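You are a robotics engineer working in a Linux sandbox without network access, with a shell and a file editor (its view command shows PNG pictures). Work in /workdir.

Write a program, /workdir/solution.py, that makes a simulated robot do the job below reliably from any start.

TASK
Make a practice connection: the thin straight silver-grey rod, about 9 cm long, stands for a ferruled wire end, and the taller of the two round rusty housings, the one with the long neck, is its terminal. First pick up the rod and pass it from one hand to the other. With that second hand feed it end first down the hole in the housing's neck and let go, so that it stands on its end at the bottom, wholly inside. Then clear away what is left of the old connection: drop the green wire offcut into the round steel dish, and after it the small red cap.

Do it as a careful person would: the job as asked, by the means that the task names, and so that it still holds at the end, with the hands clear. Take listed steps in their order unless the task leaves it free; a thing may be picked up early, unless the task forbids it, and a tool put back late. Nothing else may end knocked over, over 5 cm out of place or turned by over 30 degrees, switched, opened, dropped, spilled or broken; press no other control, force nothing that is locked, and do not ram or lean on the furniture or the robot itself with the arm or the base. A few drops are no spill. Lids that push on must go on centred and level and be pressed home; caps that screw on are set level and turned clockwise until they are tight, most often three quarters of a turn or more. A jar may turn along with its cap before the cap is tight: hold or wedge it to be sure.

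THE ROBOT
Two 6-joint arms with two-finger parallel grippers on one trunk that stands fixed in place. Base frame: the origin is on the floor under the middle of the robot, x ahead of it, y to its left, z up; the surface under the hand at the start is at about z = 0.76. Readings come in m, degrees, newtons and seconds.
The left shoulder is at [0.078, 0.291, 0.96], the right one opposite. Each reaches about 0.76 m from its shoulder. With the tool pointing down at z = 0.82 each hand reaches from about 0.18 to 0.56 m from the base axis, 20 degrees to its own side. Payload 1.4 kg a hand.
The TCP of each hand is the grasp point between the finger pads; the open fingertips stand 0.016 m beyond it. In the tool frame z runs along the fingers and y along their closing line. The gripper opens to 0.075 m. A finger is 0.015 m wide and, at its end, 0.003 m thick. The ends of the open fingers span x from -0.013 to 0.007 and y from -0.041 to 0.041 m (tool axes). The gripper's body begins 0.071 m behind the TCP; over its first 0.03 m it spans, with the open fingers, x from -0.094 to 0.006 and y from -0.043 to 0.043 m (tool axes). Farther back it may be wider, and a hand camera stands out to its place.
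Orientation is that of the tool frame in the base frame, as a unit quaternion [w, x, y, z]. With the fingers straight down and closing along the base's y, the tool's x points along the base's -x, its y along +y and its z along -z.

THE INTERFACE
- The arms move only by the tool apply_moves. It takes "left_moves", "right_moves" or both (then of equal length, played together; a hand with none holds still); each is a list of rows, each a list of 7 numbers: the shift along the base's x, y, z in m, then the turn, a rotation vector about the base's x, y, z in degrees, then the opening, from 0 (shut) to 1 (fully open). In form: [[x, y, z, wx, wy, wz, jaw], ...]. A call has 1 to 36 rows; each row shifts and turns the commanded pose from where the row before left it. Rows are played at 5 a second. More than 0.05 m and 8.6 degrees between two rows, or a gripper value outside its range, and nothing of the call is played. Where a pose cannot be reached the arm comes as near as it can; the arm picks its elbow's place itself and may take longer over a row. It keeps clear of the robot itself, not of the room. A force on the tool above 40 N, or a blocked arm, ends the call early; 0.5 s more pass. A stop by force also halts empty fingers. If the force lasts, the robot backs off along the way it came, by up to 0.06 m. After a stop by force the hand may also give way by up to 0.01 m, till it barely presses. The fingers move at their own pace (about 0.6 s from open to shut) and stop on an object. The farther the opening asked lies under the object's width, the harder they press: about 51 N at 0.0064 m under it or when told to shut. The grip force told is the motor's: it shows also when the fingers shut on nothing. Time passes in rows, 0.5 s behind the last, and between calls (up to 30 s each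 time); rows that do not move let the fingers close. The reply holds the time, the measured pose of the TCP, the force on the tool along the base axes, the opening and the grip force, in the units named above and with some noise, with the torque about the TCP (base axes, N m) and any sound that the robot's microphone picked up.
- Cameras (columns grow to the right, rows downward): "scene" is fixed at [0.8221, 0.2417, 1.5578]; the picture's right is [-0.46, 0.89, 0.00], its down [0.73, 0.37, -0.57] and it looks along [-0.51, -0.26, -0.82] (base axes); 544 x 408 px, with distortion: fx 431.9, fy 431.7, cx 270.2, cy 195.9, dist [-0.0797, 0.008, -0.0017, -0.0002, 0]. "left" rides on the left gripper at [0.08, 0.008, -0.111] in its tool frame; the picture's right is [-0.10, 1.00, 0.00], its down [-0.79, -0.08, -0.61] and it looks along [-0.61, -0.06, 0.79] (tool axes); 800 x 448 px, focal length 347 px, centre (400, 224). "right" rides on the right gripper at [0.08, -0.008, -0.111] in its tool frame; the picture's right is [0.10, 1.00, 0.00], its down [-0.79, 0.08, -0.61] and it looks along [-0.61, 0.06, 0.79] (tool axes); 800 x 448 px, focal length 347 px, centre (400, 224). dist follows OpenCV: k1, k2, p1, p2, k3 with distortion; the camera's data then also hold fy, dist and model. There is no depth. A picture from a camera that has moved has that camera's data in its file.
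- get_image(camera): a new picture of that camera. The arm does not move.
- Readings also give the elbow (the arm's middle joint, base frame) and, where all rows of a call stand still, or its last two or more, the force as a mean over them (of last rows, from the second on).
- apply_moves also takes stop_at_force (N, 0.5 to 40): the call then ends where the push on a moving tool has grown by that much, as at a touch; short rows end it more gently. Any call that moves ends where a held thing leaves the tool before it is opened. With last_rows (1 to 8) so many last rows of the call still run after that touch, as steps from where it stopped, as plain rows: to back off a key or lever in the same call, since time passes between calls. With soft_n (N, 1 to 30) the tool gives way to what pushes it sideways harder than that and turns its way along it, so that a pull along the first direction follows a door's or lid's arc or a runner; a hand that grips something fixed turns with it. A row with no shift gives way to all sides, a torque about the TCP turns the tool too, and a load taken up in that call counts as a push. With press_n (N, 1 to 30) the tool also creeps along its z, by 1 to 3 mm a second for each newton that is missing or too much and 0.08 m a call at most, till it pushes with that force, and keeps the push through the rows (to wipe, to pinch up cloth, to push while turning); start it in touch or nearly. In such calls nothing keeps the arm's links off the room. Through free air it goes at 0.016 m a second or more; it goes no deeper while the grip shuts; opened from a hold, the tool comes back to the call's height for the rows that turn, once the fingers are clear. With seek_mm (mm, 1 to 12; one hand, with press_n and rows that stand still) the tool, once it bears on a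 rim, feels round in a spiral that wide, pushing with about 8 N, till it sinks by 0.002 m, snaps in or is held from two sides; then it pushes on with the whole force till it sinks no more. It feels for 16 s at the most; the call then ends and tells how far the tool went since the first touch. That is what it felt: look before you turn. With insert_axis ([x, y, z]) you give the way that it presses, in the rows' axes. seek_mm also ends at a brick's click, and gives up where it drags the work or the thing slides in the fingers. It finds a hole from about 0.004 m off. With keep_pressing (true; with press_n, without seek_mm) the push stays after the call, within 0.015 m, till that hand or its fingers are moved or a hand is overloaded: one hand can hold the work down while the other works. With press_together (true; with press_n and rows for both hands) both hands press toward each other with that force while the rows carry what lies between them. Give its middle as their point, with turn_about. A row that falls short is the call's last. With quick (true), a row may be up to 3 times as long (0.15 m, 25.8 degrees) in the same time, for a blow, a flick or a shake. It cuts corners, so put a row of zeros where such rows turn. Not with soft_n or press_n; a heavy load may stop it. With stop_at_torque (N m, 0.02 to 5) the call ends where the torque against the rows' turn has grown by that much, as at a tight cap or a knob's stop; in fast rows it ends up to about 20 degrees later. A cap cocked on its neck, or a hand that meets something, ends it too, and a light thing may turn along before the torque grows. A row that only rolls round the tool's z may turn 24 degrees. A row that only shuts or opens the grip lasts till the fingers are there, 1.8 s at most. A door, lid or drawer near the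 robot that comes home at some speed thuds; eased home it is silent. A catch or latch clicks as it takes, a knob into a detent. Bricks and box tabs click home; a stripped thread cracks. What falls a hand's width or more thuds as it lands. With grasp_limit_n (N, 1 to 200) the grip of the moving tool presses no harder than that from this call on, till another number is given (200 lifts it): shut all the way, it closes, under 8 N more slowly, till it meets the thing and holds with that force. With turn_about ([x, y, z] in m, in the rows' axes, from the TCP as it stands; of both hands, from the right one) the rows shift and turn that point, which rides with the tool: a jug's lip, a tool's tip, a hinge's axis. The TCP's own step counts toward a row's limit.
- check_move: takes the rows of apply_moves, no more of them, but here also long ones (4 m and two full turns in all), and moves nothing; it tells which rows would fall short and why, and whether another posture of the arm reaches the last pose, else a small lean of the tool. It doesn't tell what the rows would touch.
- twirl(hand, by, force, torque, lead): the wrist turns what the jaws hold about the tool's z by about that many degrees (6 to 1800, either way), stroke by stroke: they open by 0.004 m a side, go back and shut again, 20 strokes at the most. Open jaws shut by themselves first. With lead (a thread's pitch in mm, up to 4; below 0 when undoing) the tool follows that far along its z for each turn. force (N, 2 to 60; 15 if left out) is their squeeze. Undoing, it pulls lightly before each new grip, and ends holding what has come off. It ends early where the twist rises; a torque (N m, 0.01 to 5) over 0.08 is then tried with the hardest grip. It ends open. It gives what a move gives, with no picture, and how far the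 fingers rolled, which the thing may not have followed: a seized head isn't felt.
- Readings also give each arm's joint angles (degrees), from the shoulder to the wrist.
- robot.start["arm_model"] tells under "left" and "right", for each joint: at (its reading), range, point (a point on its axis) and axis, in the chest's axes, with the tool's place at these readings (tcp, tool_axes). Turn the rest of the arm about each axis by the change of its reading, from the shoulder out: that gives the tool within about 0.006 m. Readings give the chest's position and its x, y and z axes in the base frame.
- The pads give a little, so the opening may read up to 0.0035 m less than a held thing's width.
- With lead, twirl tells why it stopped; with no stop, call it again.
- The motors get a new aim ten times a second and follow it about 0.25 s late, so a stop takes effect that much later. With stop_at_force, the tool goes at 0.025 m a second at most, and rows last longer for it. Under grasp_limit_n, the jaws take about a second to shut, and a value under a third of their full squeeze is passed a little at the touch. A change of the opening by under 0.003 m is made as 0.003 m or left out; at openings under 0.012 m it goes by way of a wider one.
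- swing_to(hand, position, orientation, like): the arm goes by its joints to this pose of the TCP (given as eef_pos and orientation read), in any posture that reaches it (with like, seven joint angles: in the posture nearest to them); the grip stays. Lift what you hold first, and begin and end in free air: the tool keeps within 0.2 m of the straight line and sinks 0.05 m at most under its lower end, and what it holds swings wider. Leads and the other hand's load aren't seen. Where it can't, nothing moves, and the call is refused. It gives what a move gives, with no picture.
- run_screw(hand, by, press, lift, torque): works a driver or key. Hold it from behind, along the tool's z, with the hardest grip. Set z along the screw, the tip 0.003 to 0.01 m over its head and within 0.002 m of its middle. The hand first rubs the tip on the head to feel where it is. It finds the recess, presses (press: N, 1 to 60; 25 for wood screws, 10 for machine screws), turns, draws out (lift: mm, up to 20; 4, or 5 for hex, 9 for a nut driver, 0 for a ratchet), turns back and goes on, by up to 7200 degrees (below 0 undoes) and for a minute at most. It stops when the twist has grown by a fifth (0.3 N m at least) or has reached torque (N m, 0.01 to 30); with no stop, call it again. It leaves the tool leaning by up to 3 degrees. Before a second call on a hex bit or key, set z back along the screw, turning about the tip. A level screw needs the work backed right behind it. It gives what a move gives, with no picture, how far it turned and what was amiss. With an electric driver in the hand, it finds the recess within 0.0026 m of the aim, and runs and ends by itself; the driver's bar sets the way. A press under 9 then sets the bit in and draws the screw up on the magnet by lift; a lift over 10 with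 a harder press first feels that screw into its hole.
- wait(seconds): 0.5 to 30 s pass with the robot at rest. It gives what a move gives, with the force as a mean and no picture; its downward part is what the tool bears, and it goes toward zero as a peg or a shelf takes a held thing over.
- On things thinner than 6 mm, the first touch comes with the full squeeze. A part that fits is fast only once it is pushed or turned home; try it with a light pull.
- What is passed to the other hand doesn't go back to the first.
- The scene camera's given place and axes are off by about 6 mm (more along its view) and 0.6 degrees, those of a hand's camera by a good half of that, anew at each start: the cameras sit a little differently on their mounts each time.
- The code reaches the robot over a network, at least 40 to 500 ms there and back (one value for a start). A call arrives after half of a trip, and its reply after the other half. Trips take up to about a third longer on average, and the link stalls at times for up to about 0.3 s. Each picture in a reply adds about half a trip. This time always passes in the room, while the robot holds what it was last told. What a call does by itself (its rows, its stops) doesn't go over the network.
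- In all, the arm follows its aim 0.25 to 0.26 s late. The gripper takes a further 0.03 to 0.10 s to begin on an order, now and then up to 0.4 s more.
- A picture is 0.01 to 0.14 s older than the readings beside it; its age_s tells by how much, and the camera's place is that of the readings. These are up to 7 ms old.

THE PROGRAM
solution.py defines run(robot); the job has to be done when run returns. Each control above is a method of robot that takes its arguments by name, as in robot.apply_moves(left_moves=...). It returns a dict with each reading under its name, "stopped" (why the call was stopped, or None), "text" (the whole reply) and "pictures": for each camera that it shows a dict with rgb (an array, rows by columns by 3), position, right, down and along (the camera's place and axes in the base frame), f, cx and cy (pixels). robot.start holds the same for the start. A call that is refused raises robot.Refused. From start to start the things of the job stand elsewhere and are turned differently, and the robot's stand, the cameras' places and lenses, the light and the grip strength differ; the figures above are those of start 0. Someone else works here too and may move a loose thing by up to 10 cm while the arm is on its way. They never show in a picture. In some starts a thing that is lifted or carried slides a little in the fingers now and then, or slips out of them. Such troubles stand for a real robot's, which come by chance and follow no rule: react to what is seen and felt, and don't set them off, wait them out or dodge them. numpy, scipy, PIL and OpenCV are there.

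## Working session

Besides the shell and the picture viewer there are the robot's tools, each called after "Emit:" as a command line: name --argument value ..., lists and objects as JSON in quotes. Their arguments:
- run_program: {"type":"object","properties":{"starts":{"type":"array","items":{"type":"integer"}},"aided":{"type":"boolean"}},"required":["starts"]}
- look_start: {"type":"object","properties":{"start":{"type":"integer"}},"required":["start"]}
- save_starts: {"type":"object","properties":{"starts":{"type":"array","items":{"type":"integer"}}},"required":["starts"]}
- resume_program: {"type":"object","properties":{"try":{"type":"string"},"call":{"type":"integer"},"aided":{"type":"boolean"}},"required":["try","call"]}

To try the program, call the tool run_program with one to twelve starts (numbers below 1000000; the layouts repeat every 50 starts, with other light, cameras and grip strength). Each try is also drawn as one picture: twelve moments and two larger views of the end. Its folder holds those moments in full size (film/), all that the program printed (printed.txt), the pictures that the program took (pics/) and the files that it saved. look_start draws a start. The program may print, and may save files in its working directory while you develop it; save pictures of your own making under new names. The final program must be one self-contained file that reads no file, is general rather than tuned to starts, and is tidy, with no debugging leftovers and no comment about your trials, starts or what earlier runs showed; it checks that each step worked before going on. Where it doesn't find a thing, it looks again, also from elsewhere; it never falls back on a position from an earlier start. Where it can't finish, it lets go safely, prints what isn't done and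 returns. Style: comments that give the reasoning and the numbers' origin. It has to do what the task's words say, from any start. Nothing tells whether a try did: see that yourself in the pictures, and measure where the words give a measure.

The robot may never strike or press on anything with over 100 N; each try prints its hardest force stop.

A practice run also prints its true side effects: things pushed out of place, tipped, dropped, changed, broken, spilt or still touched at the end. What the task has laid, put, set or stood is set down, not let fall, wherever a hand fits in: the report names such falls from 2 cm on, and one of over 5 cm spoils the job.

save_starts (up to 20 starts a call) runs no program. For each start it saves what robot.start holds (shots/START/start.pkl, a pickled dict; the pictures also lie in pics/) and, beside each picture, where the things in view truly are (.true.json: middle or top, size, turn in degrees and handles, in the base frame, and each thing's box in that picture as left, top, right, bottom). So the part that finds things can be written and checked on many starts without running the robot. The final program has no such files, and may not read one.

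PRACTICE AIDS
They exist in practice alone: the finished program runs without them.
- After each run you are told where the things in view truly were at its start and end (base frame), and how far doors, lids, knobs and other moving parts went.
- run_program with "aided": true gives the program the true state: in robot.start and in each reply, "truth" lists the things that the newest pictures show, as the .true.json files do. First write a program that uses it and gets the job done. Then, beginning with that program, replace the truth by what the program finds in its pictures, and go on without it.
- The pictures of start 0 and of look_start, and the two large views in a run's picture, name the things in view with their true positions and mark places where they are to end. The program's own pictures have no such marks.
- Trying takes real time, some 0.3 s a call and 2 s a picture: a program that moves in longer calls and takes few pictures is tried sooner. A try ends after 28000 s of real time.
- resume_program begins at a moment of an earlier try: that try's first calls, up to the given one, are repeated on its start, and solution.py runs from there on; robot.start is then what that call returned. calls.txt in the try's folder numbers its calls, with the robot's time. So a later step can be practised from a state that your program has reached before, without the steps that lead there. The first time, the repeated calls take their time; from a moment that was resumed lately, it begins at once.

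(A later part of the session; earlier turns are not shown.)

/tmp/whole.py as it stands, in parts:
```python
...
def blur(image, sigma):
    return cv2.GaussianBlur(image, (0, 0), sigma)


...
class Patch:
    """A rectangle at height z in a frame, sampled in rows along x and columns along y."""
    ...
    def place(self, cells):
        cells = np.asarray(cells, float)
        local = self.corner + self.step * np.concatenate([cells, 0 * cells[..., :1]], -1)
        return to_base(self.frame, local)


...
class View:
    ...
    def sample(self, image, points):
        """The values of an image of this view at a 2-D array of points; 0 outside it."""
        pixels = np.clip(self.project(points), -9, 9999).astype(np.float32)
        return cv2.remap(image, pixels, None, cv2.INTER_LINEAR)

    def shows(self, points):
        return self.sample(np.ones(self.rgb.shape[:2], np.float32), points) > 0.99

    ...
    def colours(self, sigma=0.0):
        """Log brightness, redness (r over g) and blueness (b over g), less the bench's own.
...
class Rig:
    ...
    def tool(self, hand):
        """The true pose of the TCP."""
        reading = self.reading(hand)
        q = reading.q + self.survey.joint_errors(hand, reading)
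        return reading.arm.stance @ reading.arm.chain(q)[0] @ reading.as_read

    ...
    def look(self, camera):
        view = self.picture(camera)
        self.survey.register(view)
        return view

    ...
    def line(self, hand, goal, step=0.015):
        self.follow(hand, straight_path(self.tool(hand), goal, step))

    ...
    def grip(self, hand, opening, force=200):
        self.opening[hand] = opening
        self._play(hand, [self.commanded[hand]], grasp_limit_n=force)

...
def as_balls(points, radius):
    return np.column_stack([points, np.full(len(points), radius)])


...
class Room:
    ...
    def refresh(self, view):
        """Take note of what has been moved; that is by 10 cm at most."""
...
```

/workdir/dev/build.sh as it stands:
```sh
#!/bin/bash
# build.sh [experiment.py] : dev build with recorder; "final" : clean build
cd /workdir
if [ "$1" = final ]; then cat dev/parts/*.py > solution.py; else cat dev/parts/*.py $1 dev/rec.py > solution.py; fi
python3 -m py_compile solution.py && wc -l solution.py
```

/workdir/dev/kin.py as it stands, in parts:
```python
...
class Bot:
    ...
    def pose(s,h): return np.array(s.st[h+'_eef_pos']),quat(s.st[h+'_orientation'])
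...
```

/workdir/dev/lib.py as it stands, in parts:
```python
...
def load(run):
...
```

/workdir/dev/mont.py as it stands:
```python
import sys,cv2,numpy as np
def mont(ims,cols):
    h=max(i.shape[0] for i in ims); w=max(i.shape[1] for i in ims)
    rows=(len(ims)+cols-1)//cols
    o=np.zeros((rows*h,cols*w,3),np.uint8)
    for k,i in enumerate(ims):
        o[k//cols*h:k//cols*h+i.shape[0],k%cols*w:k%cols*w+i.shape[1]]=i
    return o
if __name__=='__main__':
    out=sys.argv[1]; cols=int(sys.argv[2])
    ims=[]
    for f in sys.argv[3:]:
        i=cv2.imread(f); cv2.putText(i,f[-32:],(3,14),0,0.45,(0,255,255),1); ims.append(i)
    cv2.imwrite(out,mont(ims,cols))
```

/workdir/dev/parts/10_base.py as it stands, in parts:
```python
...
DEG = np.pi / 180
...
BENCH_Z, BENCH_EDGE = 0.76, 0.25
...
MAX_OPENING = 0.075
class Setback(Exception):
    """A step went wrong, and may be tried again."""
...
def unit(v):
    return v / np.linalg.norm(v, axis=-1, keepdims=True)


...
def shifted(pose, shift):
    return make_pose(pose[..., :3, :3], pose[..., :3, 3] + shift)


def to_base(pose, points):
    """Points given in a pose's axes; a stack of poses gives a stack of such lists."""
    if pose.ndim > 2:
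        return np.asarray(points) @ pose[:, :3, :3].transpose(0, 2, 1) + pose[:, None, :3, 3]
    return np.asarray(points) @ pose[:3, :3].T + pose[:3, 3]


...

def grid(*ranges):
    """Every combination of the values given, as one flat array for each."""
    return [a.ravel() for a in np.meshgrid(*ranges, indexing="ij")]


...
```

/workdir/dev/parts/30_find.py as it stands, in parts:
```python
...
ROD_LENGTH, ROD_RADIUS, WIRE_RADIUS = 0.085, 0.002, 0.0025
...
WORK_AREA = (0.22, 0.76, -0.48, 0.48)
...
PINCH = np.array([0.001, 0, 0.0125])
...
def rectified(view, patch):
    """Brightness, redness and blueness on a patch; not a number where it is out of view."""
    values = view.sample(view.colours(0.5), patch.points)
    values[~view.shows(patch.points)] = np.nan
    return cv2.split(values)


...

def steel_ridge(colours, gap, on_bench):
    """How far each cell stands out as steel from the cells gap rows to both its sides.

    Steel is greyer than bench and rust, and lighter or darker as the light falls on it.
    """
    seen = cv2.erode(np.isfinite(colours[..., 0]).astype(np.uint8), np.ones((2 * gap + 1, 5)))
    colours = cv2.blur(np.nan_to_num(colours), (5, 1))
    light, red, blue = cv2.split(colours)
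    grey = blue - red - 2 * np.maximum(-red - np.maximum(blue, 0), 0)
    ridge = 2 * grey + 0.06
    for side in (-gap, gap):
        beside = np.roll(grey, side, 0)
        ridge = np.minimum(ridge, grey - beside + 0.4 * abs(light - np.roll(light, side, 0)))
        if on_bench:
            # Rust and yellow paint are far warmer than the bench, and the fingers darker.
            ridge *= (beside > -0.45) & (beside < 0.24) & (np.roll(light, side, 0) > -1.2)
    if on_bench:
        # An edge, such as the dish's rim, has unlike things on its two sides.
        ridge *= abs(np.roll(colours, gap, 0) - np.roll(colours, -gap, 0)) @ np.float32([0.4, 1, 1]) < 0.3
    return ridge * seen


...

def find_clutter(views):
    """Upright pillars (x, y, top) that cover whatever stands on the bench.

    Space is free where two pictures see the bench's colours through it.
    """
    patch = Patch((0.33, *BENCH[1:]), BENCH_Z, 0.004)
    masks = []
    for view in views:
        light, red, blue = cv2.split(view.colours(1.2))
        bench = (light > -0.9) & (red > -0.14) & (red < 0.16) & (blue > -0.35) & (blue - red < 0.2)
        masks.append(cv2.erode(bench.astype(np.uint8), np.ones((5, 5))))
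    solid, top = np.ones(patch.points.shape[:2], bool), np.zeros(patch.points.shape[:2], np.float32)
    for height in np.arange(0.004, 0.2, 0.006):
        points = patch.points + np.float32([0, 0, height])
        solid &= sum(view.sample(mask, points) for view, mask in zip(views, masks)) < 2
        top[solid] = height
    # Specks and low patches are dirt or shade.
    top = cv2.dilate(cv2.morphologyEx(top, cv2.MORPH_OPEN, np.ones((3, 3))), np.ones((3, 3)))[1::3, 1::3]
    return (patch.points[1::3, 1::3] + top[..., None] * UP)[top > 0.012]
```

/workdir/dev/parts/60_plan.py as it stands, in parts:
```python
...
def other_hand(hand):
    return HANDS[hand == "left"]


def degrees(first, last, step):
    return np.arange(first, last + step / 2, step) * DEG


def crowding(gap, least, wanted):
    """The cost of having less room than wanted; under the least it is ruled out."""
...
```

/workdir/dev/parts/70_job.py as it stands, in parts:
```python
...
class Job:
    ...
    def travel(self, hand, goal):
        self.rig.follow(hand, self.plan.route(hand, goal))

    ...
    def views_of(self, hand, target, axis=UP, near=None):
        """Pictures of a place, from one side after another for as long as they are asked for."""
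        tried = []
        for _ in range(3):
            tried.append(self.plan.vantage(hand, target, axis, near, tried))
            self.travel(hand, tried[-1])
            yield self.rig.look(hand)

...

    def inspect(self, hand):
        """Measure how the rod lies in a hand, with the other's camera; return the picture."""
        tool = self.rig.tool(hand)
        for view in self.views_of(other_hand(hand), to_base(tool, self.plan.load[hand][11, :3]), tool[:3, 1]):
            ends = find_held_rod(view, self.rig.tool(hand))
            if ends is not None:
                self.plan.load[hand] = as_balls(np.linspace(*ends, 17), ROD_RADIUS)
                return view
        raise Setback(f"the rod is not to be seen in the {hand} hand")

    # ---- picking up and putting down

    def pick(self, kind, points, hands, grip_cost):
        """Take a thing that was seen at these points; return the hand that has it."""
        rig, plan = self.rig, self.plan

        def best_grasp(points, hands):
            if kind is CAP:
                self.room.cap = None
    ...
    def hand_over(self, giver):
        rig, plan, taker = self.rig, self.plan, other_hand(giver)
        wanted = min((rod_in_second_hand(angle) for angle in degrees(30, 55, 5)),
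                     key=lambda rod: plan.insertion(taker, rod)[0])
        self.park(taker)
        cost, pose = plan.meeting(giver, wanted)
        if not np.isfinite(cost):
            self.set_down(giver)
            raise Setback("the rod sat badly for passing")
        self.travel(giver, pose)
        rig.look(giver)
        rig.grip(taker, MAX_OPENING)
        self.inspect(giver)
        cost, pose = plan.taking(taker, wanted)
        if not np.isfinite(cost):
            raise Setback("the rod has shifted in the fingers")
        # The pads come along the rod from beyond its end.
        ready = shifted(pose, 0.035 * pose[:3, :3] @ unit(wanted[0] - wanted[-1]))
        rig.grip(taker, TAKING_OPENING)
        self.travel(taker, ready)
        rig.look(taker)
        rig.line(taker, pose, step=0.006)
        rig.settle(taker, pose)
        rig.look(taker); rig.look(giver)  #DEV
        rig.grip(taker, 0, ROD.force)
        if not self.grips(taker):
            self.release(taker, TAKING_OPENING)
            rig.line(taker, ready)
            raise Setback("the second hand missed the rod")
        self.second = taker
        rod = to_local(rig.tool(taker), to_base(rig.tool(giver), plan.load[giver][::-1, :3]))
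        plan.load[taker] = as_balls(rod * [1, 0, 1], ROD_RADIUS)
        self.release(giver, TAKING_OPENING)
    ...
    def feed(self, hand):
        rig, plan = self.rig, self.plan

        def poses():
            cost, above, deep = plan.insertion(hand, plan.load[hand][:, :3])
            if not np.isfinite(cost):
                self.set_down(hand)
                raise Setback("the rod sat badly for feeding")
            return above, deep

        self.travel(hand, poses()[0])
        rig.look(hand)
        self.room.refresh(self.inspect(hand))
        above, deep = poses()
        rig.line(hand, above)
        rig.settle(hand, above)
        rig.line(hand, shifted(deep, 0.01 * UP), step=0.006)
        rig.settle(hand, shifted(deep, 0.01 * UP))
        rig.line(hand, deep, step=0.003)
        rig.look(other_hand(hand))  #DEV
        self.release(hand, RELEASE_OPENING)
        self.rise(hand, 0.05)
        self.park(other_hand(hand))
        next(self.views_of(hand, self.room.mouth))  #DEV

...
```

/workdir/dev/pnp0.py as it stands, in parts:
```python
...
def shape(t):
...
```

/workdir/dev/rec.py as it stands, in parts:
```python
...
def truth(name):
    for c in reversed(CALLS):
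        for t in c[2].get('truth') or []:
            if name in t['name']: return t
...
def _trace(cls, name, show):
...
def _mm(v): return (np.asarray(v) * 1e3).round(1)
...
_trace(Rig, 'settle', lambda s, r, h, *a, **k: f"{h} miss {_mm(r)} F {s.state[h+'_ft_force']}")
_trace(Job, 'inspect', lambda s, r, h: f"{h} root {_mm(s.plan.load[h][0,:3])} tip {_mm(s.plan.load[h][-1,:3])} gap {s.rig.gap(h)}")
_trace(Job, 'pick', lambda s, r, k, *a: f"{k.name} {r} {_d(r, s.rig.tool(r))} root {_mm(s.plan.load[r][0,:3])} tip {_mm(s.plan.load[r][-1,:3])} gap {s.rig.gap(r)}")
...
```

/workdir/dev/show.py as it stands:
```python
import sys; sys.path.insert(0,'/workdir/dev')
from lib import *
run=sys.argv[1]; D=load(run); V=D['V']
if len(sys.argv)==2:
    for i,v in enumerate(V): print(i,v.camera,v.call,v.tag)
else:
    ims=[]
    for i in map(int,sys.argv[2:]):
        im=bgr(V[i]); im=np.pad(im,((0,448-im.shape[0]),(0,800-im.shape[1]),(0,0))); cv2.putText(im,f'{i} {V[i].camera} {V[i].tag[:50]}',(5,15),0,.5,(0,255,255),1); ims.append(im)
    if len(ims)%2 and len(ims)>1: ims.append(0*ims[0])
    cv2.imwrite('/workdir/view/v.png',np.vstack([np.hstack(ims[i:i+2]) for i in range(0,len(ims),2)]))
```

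View /workdir/view/v.png

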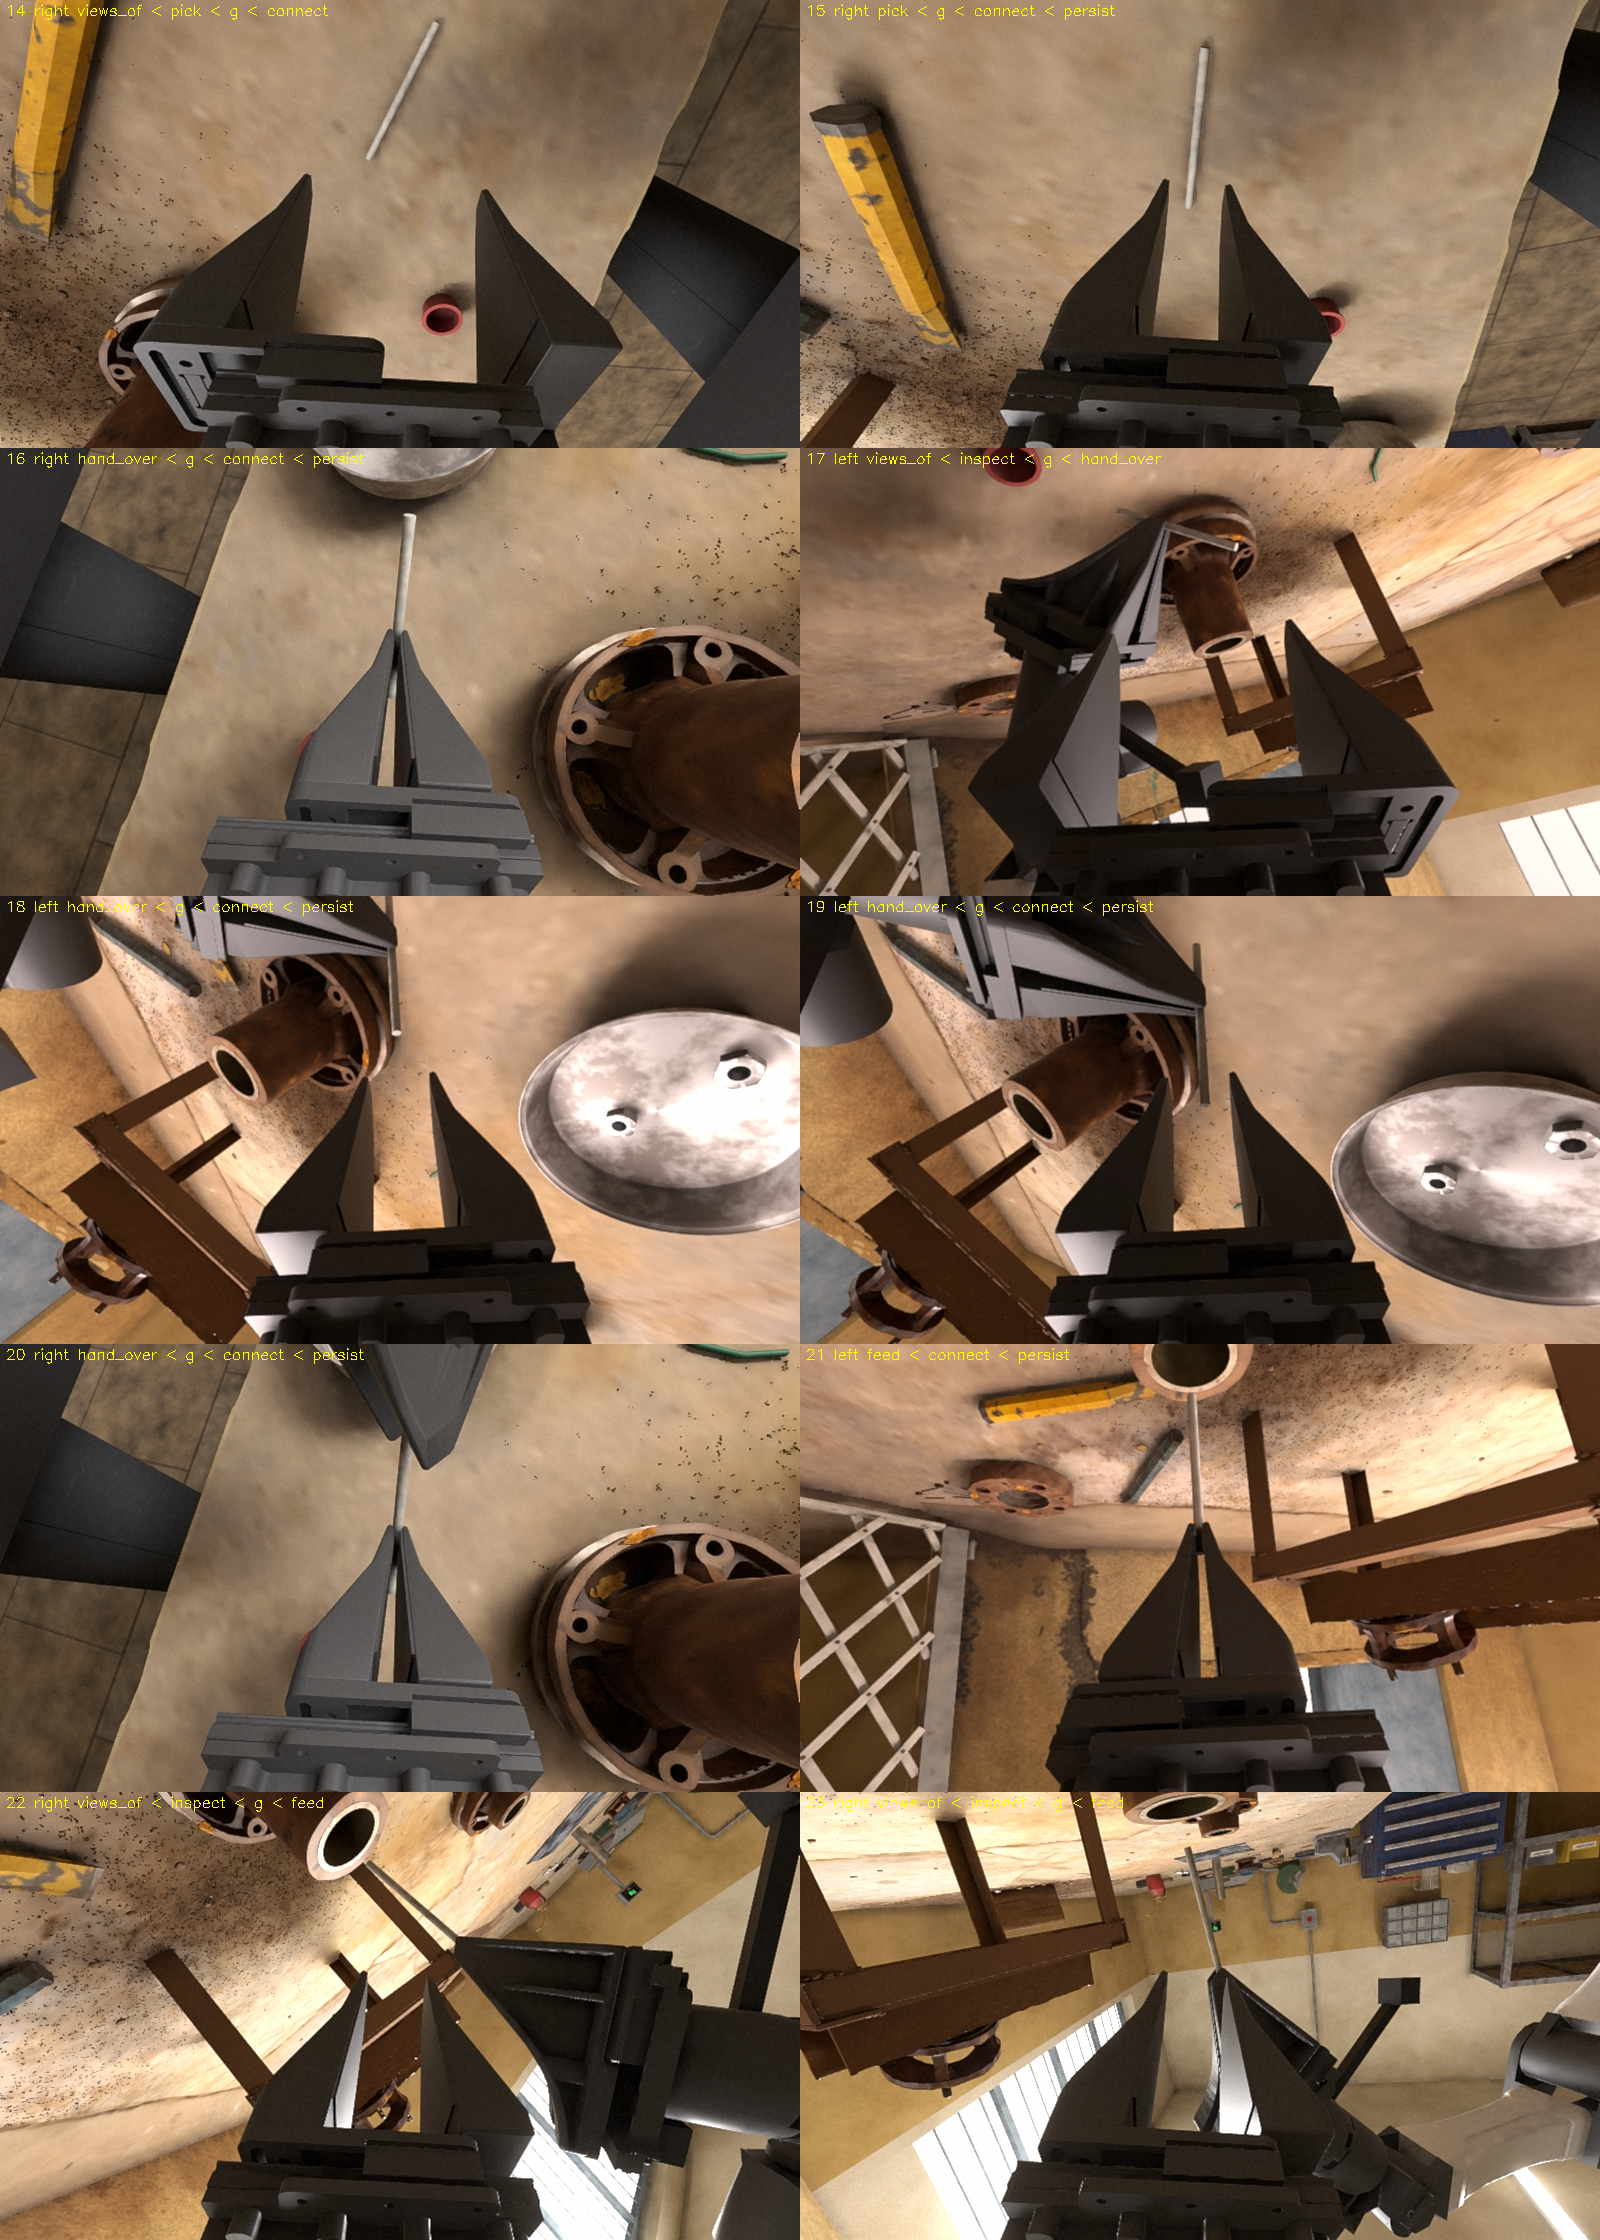

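```bash
cd /workdir; cat > /tmp/a.py <<'E'
import sys; sys.path.insert(0,'/workdir/dev')
from lib import *
D=load('007_start0'); V=D['V']
a,b=V[16],V[20]
print(np.abs(a.given-b.given).max())
a.bench_colour=b.bench_colour=None
d=a.colours(0.8)-b.colours(0.8)
print(np.median(d,axis=(0,1)),np.percentile(abs(d),[50,90],axis=(0,1)))
cv2.imwrite('/workdir/view/v.png',np.clip(np.abs(d).sum(-1)*600,0,255).astype(np.uint8))
for i,v in enumerate(V[13:],13):
    t=[x for x in (v.truth or []) if 'rod' in x['name']]
    print(i,v.camera,t[0] if t else None)
for c in D['calls'][66:70]: print(c[2]['text'])
E
python3 /tmp/a.py
```

```text
0.0011476994889784986
[ 0.007 -0.001  0.001] [[0.054 0.009 0.012]
 [0.316 0.056 0.078]]
13 scene {'name': 'welding rod stub', 'centre': [0.424, -0.209, 0.762], 'size': [0.085, 0.004, 0.004], 'yaw': 68.0, 'tilt': 0, 'foot_top_z': [0.76, 0.764]}
14 right {'name': 'welding rod stub', 'centre': [0.424, -0.209, 0.762], 'size': [0.085, 0.004, 0.004], 'yaw': 68.0, 'tilt': 0, 'foot_top_z': [0.76, 0.764]}
15 right {'name': 'welding rod stub', 'centre': [0.424, -0.209, 0.762], 'size': [0.085, 0.004, 0.004], 'yaw': 68.0, 'tilt': 0, 'foot_top_z': [0.76, 0.764]}
16 right {'name': 'welding rod stub', 'centre': [0.41, 0.021, 0.841], 'size': [0.085, 0.004, 0.004], 'yaw': -89.0, 'tilt': 47, 'foot_top_z': [0.809, 0.873]}
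17 left {'name': 'welding rod stub', 'centre': [0.41, 0.021, 0.84], 'size': [0.085, 0.004, 0.004], 'yaw': -89.0, 'tilt': 47, 'foot_top_z': [0.809, 0.872]}
18 left {'name': 'welding rod stub', 'centre': [0.41, 0.021, 0.84], 'size': [0.085, 0.004, 0.004], 'yaw': -89.0, 'tilt': 47, 'foot_top_z': [0.808, 0.872]}
19 left {'name': 'welding rod stub', 'centre': [0.41, 0.021, 0.84], 'size': [0.085, 0.004, 0.004], 'yaw': -89.0, 'tilt': 47, 'foot_top_z': [0.808, 0.872]}
20 right {'name': 'welding rod stub', 'centre': [0.41, 0.021, 0.84], 'size': [0.085, 0.004, 0.004], 'yaw': -89.0, 'tilt': 47, 'foot_top_z': [0.808, 0.872]}
21 left {'name': 'welding rod stub', 'centre': [0.557, 0.0, 0.941], 'size': [0.085, 0.004, 0.004], 'yaw': -30.0, 'tilt': 90, 'foot_top_z': [0.898, 0.983]}
22 right {'name': 'welding rod stub', 'centre': [0.557, 0.0, 0.941], 'size': [0.085, 0.004, 0.004], 'yaw': -30.0, 'tilt': 90, 'foot_top_z': [0.898, 0.983]}
23 right {'name': 'welding rod stub', 'centre': [0.557, 0.0, 0.94], 'size': [0.085, 0.004, 0.004], 'yaw': -30.0, 'tilt': 90, 'foot_top_z': [0.898, 0.983]}
time: 140.3
left_eef_pos: [0.4081, 0.0508, 0.868]
left_orientation: [0.134, -0.397, 0.877, -0.234]
left_ft_force: [0.4, -0.1, -1.1]
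left_mean force: [-0.02, 0.65, -0.46]
left_torque: [-0.01, 0.01, -0.07]
left_opening: 0.0032
left_grip_force: 51.0
left_joint angles: [28.3, 17.2, 0.0, 119.3, 12.5, 86.1, 78.1]
left_elbow: [0.146, 0.253, 1.2121]
right_eef_pos: [0.4169, 0.0025, 0.8433]
right_orientation: [-0.367, 0.614, 0.677, 0.174]
right_ft_force: [-1.2, -0.5, 0.6]
right_mean force: [-1.48, -0.53, 0.72]
right_torque: [-0.12, -0.04, 0.06]
right_opening: 0.0028
right_grip_force: 50.7
right_joint angles: [21.4, 49.5, 0.0, 86.4, 45.3, 42.1, 105.3]
right_elbow: [0.265, -0.2201, 1.132]
left joints allow a turn about the tool's z of: [200.0, -30.0]
chest position: [0.0002, -0.0, 0.96]
chest axes: [[1.0, 0.0, 0.0], [0.0, 1.0, 0.0], [0.0, 0.0, 1.0]]
time: 141.5
left_eef_pos: [0.4081, 0.0507, 0.8681]
left_orientation: [0.134, -0.397, 0.877, -0.234]
left_ft_force: [-0.1, -0.1, 0.4]
left_mean force: [0.01, 0.49, -0.32]
left_torque: [-0.01, 0.0, -0.01]
left_opening: 0.0032
left_grip_force: 51.1
left_joint angles: [28.3, 17.2, 0.0, 119.3, 12.5, 86.1, 78.1]
left_elbow: [0.146, 0.253, 1.2121]
right_eef_pos: [0.4168, 0.0025, 0.8432]
right_orientation: [-0.367, 0.614, 0.677, 0.174]
right_ft_force: [-0.6, -0.2, 1.4]
right_mean force: [-0.6, -0.51, 0.6]
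right_torque: [-0.04, -0.02, 0.04]
right_opening: 0.0258
right_grip_force: 0.0
right_joint angles: [21.4, 49.5, 0.0, 86.4, 45.3, 42.1, 105.3]
right_elbow: [0.265, -0.2201, 1.132]
right joints allow a turn about the tool's z of: [10.0, -230.0]
chest position: [0.0002, -0.0, 0.96]
chest axes: [[1.0, 0.0, 0.0], [0.0, 1.0, 0.0], [0.0, 0.0, 1.0]]
time: 143.7
left_eef_pos: [0.4082, 0.0506, 0.8683]
left_orientation: [0.134, -0.397, 0.877, -0.234]
left_ft_force: [0.4, 1.3, 0.2]
left_torque: [-0.03, 0.03, -0.02]
left_opening: 0.0032
left_grip_force: 51.4
left_joint angles: [28.3, 17.2, 0.0, 119.2, 12.5, 86.1, 78.1]
left_elbow: [0.1458, 0.2541, 1.212]
right_eef_pos: [0.4285, -0.0318, 0.8743]
right_orientation: [-0.369, 0.615, 0.675, 0.172]
right_ft_force: [-0.7, -0.1, -2.0]
right_torque: [0.01, 0.02, -0.03]
right_opening: 0.0258
right_grip_force: 0.1
right_joint angles: [16.5, 47.6, 0.0, 82.1, 57.1, 42.3, 98.1]
right_elbow: [0.266, -0.239, 1.1379]
right joints allow a turn about the tool's z of: [10.0, -220.0]
chest position: [0.0002, -0.0, 0.96]
chest axes: [[1.0, 0.0, 0.0], [0.0, 1.0, 0.0], [0.0, 0.0, 1.0]]
time: 149.4
left_eef_pos: [0.4085, 0.0505, 0.8688]
left_orientation: [0.134, -0.397, 0.877, -0.234]
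left_ft_force: [0.4, 0.0, -0.2]
left_torque: [-0.05, 0.03, -0.06]
left_opening: 0.0032
left_grip_force: 51.1
left_joint angles: [28.3, 17.2, 0.0, 119.2, 12.5, 86.1, 78.1]
left_elbow: [0.1458, 0.2541, 1.212]
right_eef_pos: [0.2673, -0.3374, 1.001]
right_orientation: [-0.025, 0.005, 1.0, 0.008]
right_ft_force: [3.6, 0.1, 1.5]
right_torque: [0.02, -0.03, -0.06]
right_opening: 0.0258
right_grip_force: 0.2
right_joint angles: [-8.9, -1.1, 0.0, 101.5, 82.6, 89.5, -8.3]
right_elbow: [0.0751, -0.302, 1.2241]
right joints allow a turn about the tool's z of: [130.0, -110.0]
chest position: [0.0002, -0.0, 0.96]
chest axes: [[1.0, 0.0, 0.0], [0.0, 1.0, 0.0], [0.0, 0.0, 1.0]]
```

View /workdir/view/v.png

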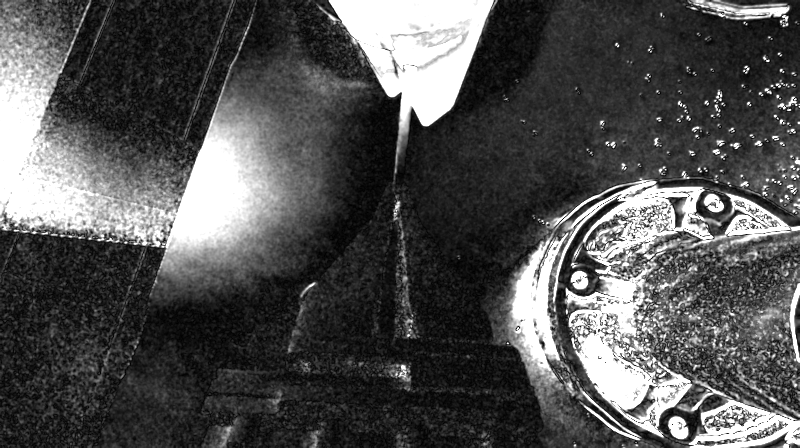

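```bash
cd /workdir; python3 - <<'E'
p='/workdir/dev/parts/30_find.py'; s=open(p).read()
a=s.index("def steel_ridge"); b=s.index("def find_clutter")
s=s[:a]+'''def steel_ridge(colours, gap):
    """How far each cell stands out as steel from the bench, gap rows to both its sides.

    Steel is greyer than the bench, and lighter or darker as the light falls on it.
    """
    seen = cv2.erode(np.isfinite(colours[..., 0]).astype(np.uint8), np.ones((2 * gap + 1, 5)))
    colours = cv2.blur(np.nan_to_num(colours), (5, 1))
    light, red, blue = cv2.split(colours)
    grey = blue - red - 2 * np.maximum(-red - np.maximum(blue, 0), 0)
    ridge = 2 * grey + 0.06
    for side in (-gap, gap):
        grey_beside, light_beside = np.roll(grey, side, 0), np.roll(light, side, 0)
        ridge = np.minimum(ridge, grey - grey_beside + 0.4 * abs(light - light_beside))
        # Rust and yellow paint are far warmer than the bench, and the fingers darker.
        ridge *= (grey_beside > -0.45) & (grey_beside < 0.24) & (light_beside > -1.2)
    # An edge, such as the dish's rim, has unlike things on its two sides.
    alike = abs(np.roll(colours, gap, 0) - np.roll(colours, -gap, 0)) @ np.float32([0.4, 1, 1]) < 0.3
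    return ridge * alike * seen


def find_rod(view, box=WORK_AREA, floor=BENCH_Z, least=0.078):
    """Points along the rod as it lies: a straight steel line that is at least so long."""
    patch = Patch(box, floor + ROD_RADIUS, 0.002 if box[1] - box[0] > 0.3 else 0.001)
    colours = np.dstack(rectified(view, patch))
    gap, cells = round(0.006 / patch.step), round(least / patch.step)

    def strip(middle, angle, half_length, half_width):
        """The ridge round a line through a cell, which runs along the middle row."""
        way = np.array([np.cos(angle), np.sin(angle)])
        across = np.array([-way[1], way[0]])
        warp = np.column_stack([way, across, middle - half_length * way - half_width * across])[::-1]
        values = cv2.warpAffine(colours, warp, (2 * half_length + 1, 2 * half_width + 1),
                                flags=cv2.INTER_LINEAR | cv2.WARP_INVERSE_MAP, borderValue=(np.nan,) * 3)
        return steel_ridge(values, gap), way, across

    centre = np.array(colours.shape[:2]) / 2
    reach = int(np.linalg.norm(centre))
    lines = []
    for angle in degrees(0, 177, 3):
        ridge, way, across = strip(centre, angle, reach, reach)
        share = cv2.blur(np.clip(ridge / 0.12, -0.3, 1) + 0.1 * np.clip(ridge, 0, 0.4), (cells, 1))
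        row, column = np.unravel_index(share.argmax(), share.shape)
        lines.append((share.max(), angle, centre + (column - reach) * way + (row - reach) * across))
    half = round(0.1 / patch.step)
    offsets = np.arange(-half, half + 1)
    for share, angle, middle in sorted(lines, key=lambda line: -line[0])[:12]:
        if share < 0.8:
            break
        for _ in range(3):
            ridge, way, across = strip(middle, angle, half, 2 * gap)
            ridge = np.maximum(ridge[gap + 1:3 * gap], 0)
            strength = cv2.blur(ridge, (1, 3))[gap // 2:gap + gap // 2].max(0)
            # The rod is the stretch that gathers the most beyond 40 % of its usual strength.
            usual = np.median(strength[abs(offsets) < cells / 2])
            gathered = np.cumsum(np.minimum(strength, 0.8 * usual) - 0.4 * usual)
            first, last = gathered[:half - 2].argmin(), half + 2 + gathered[half + 2:].argmax()
            weights = np.maximum(ridge[:, first + 1:last] - 0.3 * usual, 0)
            drift = np.arange(1 - gap, gap) @ weights / (weights.sum(0) + 1e-9)
            slope, shift = np.polyfit(offsets[first + 1:last], drift, 1, w=np.sqrt(weights.sum(0)) + 1e-4)
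            ends = np.array([middle + s * way + (shift + slope * s) * across
                             for s in offsets[[first, last]] + 0.5])
            middle, angle = ends.mean(0), angle + np.arctan(slope)
        if least < np.linalg.norm(ends[1] - ends[0]) * patch.step < ROD_LENGTH + 0.01:
            return np.linspace(*patch.place(ends), 17)
    return None


def find_held_rod(view, before, tool, expected):
    """Points along the rod that another hand holds, in that hand's axes.

    In the picture before, that hand stood a little aside. So whatever is behind it, the rod
    shows as a thin line of change, in the plane between the pads and starting from them.
    """
    now, then = (blur(v.rgb.astype(np.float32), 0.6) for v in (view, before))
    # The camera may creep by a pixel between the two.
    nearby = np.ones((3, 3))
    change = np.maximum(np.maximum(now - cv2.dilate(then, nearby), cv2.erode(then, nearby) - now), 0).sum(-1)
    way = expected[-1] - expected[0]
    angle, offset = grid(np.arctan2(way[0], way[2]) + degrees(-60, 60, 1), np.arange(-0.01, 0.0101, 0.001))
    ways = np.column_stack([np.sin(angle), 0 * angle, np.cos(angle)])[:, None]
    across = np.cross([0, 1, 0], ways)
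    lengths = np.arange(0.012, 0.095, 0.001)
    lines = PINCH + offset[:, None, None] * across + lengths[:, None] * ways
    left, *middle, right = (view.sample(change, to_base(tool, lines + side * across))
                            for side in (-0.005, -0.0015, 0, 0.0015, 0.005))
    ridge = np.sqrt(np.maximum(np.mean(middle, 0) - np.maximum(left, right), 0))
    best = ridge.sum(1).argmax()
    # Grain and shifting shadows stay under 6 levels, summed over the three colours.
    gathered = np.cumsum(np.where(ridge[best] > np.sqrt(6), 1, -0.4))
    last = gathered.argmax()
    tip = lines[best, last]
    if gathered[last] < 12 or not view.shows(to_base(tool, [[tip + 0.006 * ways[best, 0]]])).all():
        return None
    return np.linspace(tip - ROD_LENGTH * ways[best, 0], tip, 17)


'''+s[b:]
open(p,'w').write(s)
p='/workdir/dev/parts/60_plan.py'; s=open(p).read()
d='''def degrees(first, last, step):
    return np.arange(first, last + step / 2, step) * DEG


'''
s=s.replace(d,'')
open(p,'w').write(s)
p='/workdir/dev/parts/10_base.py'; s=open(p).read()
s=s.replace("def grid(",d+"def grid(")
open(p,'w').write(s)
p='/workdir/dev/parts/70_job.py'; s=open(p).read()
a=s.index("    def inspect("); b=s.index("    # ---- picking up")
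s=s[:a]+'''    def inspect(self, hand, pose):
        """Bring the rod to a pose and measure how it lies in the fingers, with the other camera."""
        rig, rod = self.rig, self.plan.load[hand][:, :3]
        aside = pose[:3, :3] @ np.cross([0, 0.022, 0], unit(rod[-1] - rod[0]))
        # To the side that takes it up, or else toward the shoulder, where it is sure to reach.
        aside = shifted(pose, aside * np.sign(aside @ [-0.5, 0, 1]))
        self.travel(hand, aside)
        rig.grip(other_hand(hand), MAX_OPENING)
        for before in self.views_of(other_hand(hand), to_base(pose, rod[12]), pose[:3, 1]):
            rig.line(hand, pose, step=0.008)
            rig.look(hand)
            view = rig.look(other_hand(hand))
            seen = find_held_rod(view, before, rig.tool(hand), rod)
            if seen is not None:
                self.plan.load[hand] = as_balls(seen, ROD_RADIUS)
                return view
            rig.line(hand, aside, step=0.008)
        raise Setback(f"the rod is not to be seen in the {hand} hand")

'''+s[b:]
s=s.replace('''        self.travel(giver, pose)
        rig.look(giver)
        rig.grip(taker, MAX_OPENING)
        self.inspect(giver)
''','''        self.inspect(giver, pose)
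''')
s=s.replace('''        self.travel(hand, poses()[0])
        rig.look(hand)
        self.room.refresh(self.inspect(hand))
''','''        self.room.refresh(self.inspect(hand, poses()[0]))
''')
s=s.replace("        rig.look(taker); rig.look(giver)  #DEV\n","")
open(p,'w').write(s)
p='/workdir/dev/rec.py'; s=open(p).read()
s=s.replace("_trace(Job, 'inspect', lambda s, r, h:","_trace(Job, 'inspect', lambda s, r, h, p:")
s=s.replace('''{_mm(s.plan.load[h][-1,:3])} gap {s.rig.gap(h)}")''','''{_mm(s.plan.load[h][-1,:3])} gap {s.rig.gap(h)}" + (f" err {_mm(to_base(s.rig.tool(h), s.plan.load[h][8,:3]) - truth('rod')['centre'])}" if truth('rod') else ""))''')
open(p,'w').write(s)
E
dev/build.sh
```

```text
1634 solution.py
```

Emit:
run_program --starts '[0]' --aided true

```text
start 0: the program ran to its end; ended at 323 s after 157 calls; force stops 0; side effects: none; picture: runs/008_start0/film.png
truly, at the start (base frame, m): welding rod stub middle [0.424, -0.209, 0.762], turned 68.0 degrees; green wire offcut middle [0.567, 0.207, 0.762], turned -87.0 degrees; steel parts dish middle [0.367, 0.185, 0.781], turned -6.0 degrees; red thread cap middle [0.376, -0.052, 0.768], turned 113.0 degrees; nut middle [0.325, 0.169, 0.778], turned -6.0 degrees; nut middle [0.387, 0.183, 0.778], turned -6.0 degrees; tall bearing housing middle [0.56, 0.0, 0.819], turned -90.0 degrees; yellow cold chisel middle [0.621, -0.185, 0.771], turned 62.0 degrees
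truly, at the end (base frame, m): tall housing bush top [0.56, 0.0, 0.76], turned -115.0 degrees; green wire offcut middle [0.363, 0.199, 0.776], turned -49.0 degrees; steel parts dish middle [0.367, 0.185, 0.781], turned -6.0 degrees; red thread cap middle [0.366, 0.199, 0.785], turned 124.0 degrees; nut middle [0.325, 0.169, 0.778], turned -6.0 degrees; nut middle [0.387, 0.183, 0.778], turned -6.0 degrees; short bearing housing middle [0.605, 0.411, 0.794], turned -43.0 degrees; lattice gate middle [0.476, -0.636, 1.183], turned to 0.0 degrees (shut 32.0, open -35.0); slatted gate leaf middle [0.364, -0.691, 1.186], turned to 0.0 degrees (shut 0.0, open 170.0); yellow cold chisel middle [0.621, -0.185, 0.771], turned 62.0 degrees
truly, parts that move: lattice gate turns from 32 (shut) to -35 (open) degrees: 0 at the start, 0 to 0 on the way, 0 at the end; slatted gate leaf turns from 0 (shut) to 170 (open) degrees: 0 at the start, 0 to 0 on the way, 0 at the end
  [45 t98 v16] settle: right miss [ 0.3 -0.5 -0.2] F [-0.5, 0.8, 2.4]
  [46 t100 v16] settle: right miss [ 1.7 -0.2 -1.1] F [0.8, 0.4, 3.0]
  [47 t101 v16] grip: right to 0.000 f200: gap 0.0028 force 51.1 z -0.0004
  [48 t103 v16] pick: rod right p[ 0.429 -0.199  0.813] h67 s0 t-1 m34 root [-31.6   0.   13.5] tip [55.4 -0.  13.5] gap 0.0028
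  [48 t103 v16] meeting: 0.8 p[0.413 0.002 0.84 ] h-79 s-11 t-46 m13 wanted [-2.4  0.   5.7] [46.4  0.  75.3]
  [58 t124 v19] inspect: right root [-29.   0.  14.] tip [56.   0.  12.5] gap 0.0028 err [1.9 0.9 0.4]
  [58 t124 v19] taking: 0.0 p[0.403 0.049 0.872] h50 s-32 t2 m40
  [64 t136 v20] settle: left miss [-0.6 -0.6  0.2] F [0.2, 1.2, -2.0]
  [65 t137 v20] grip: left to 0.000 f200: gap 0.0034 force 50.5 z 0.0954
  [68 t146 v20] hand_over: root [-2.2  0.   5.6] tip [47.2  0.  74.7] gap 0.0034
  [78 t164 v23] inspect: left root [-0.2  0.   5.9] tip [50.4  0.  74.2] gap 0.0032 err [-2.3 -1.  -0.8]
  [80 t167 v23] settle: left miss [ 0.6  0.1 -0.3] F [-0.2, 0.2, -1.8]
  [86 t176 v23] settle: left miss [-1.1 -0.4 -2.1] F [4.2, -2.2, -0.5]
  [90 t181 v24] grip: left to 0.009 f200: gap 0.0084 force 0.1 z 0.1049
  [108 t224 v28] settle: left miss [ 1.7 -0.1  5.7] F [-1.9, 0.4, -0.1]
  [110 t226 v28] settle: left miss [ 0.4 -0.4 -1.7] F [3.4, -0.2, 0.1]
  [111 t228 v28] grip: left to 0.000 f20: gap 0.003 force 21.6 z -0.0000
  [112 t230 v28] pick: green wire left p[0.562 0.196 0.813] h-7 s-0 t15 m18 root [-36.5   8.4  24.6] tip [38.6 13.5  4.4] gap 0.003
  [115 t235 v29] lowering: 1.9 p[0.367 0.18  0.804] h20 s0 t20 m52
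  [119 t244 v30] settle: left miss [ 1.  -0.7 -0.6] F [0.3, -0.8, 2.3]
  [139 t286 v34] settle: left miss [0.7 0.7 0.3] F [-5.1, 4.3, 0.6]
  [141 t289 v34] settle: left miss [ 1.2 -0.3  1.8] F [-4.8, 3.6, 1.1]
  [142 t291 v34] grip: left to 0.000 f6: gap 0.0314 force 3.9 z 0.0021
  [143 t293 v34] pick: red cap left p[ 0.379 -0.05   0.816] h60 s0 t-0 m18 root [ 1.   0.  10.5] tip [ 1.   0.  10.5] gap 0.0314
  [146 t298 v35] lowering: 2.6 p[0.365 0.18  0.809] h60 s0 t40 m26
  [150 t307 v36] settle: left miss [-0.3  0.  -0.4] F [-0.5, 1.2, 1.6]
[real s 299 pictures 37 ]
```

View /workdir/runs/008_start0/film.png

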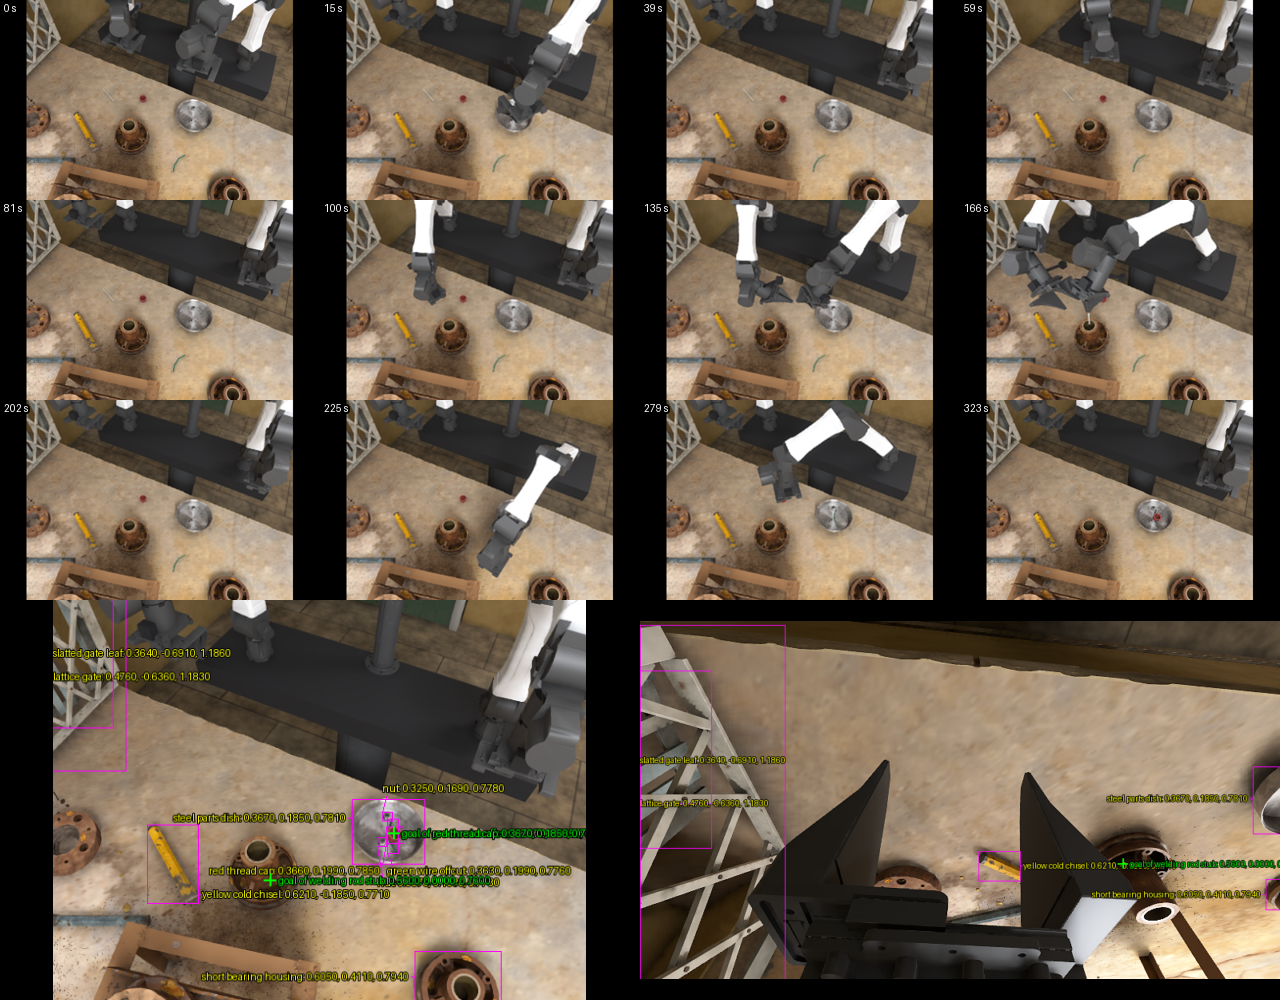

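```bash
cd /workdir; python3 dev/show.py 008_start0 | tail -16; python3 dev/show.py 008_start0 23 24 28 29 30 36
```

```text
21 left 76 inspect < g < feed < connect
22 right 78 inspect < g < feed < connect
23 right 89 feed < connect < persist
24 left 95 views_of < feed < connect < persist
25 scene 97 views_of_bench < locate < clear_away < <lambda>
26 left 101 views_of < pick < g < clear_away
27 left 105 pick < g < clear_away < <lambda>
28 left 115 views_of < clear_away < <lambda> < persist
29 left 118 clear_away < <lambda> < persist
30 left 125 views_of < in_dish < clear_away < <lambda>
31 scene 127 views_of_bench < locate < clear_away < <lambda>
32 left 131 views_of < pick < g < clear_away
33 left 136 pick < g < clear_away < <lambda>
34 left 146 views_of < clear_away < <lambda> < persist
35 left 149 clear_away < <lambda> < persist
36 left 156 views_of < in_dish < clear_away < <lambda>
```

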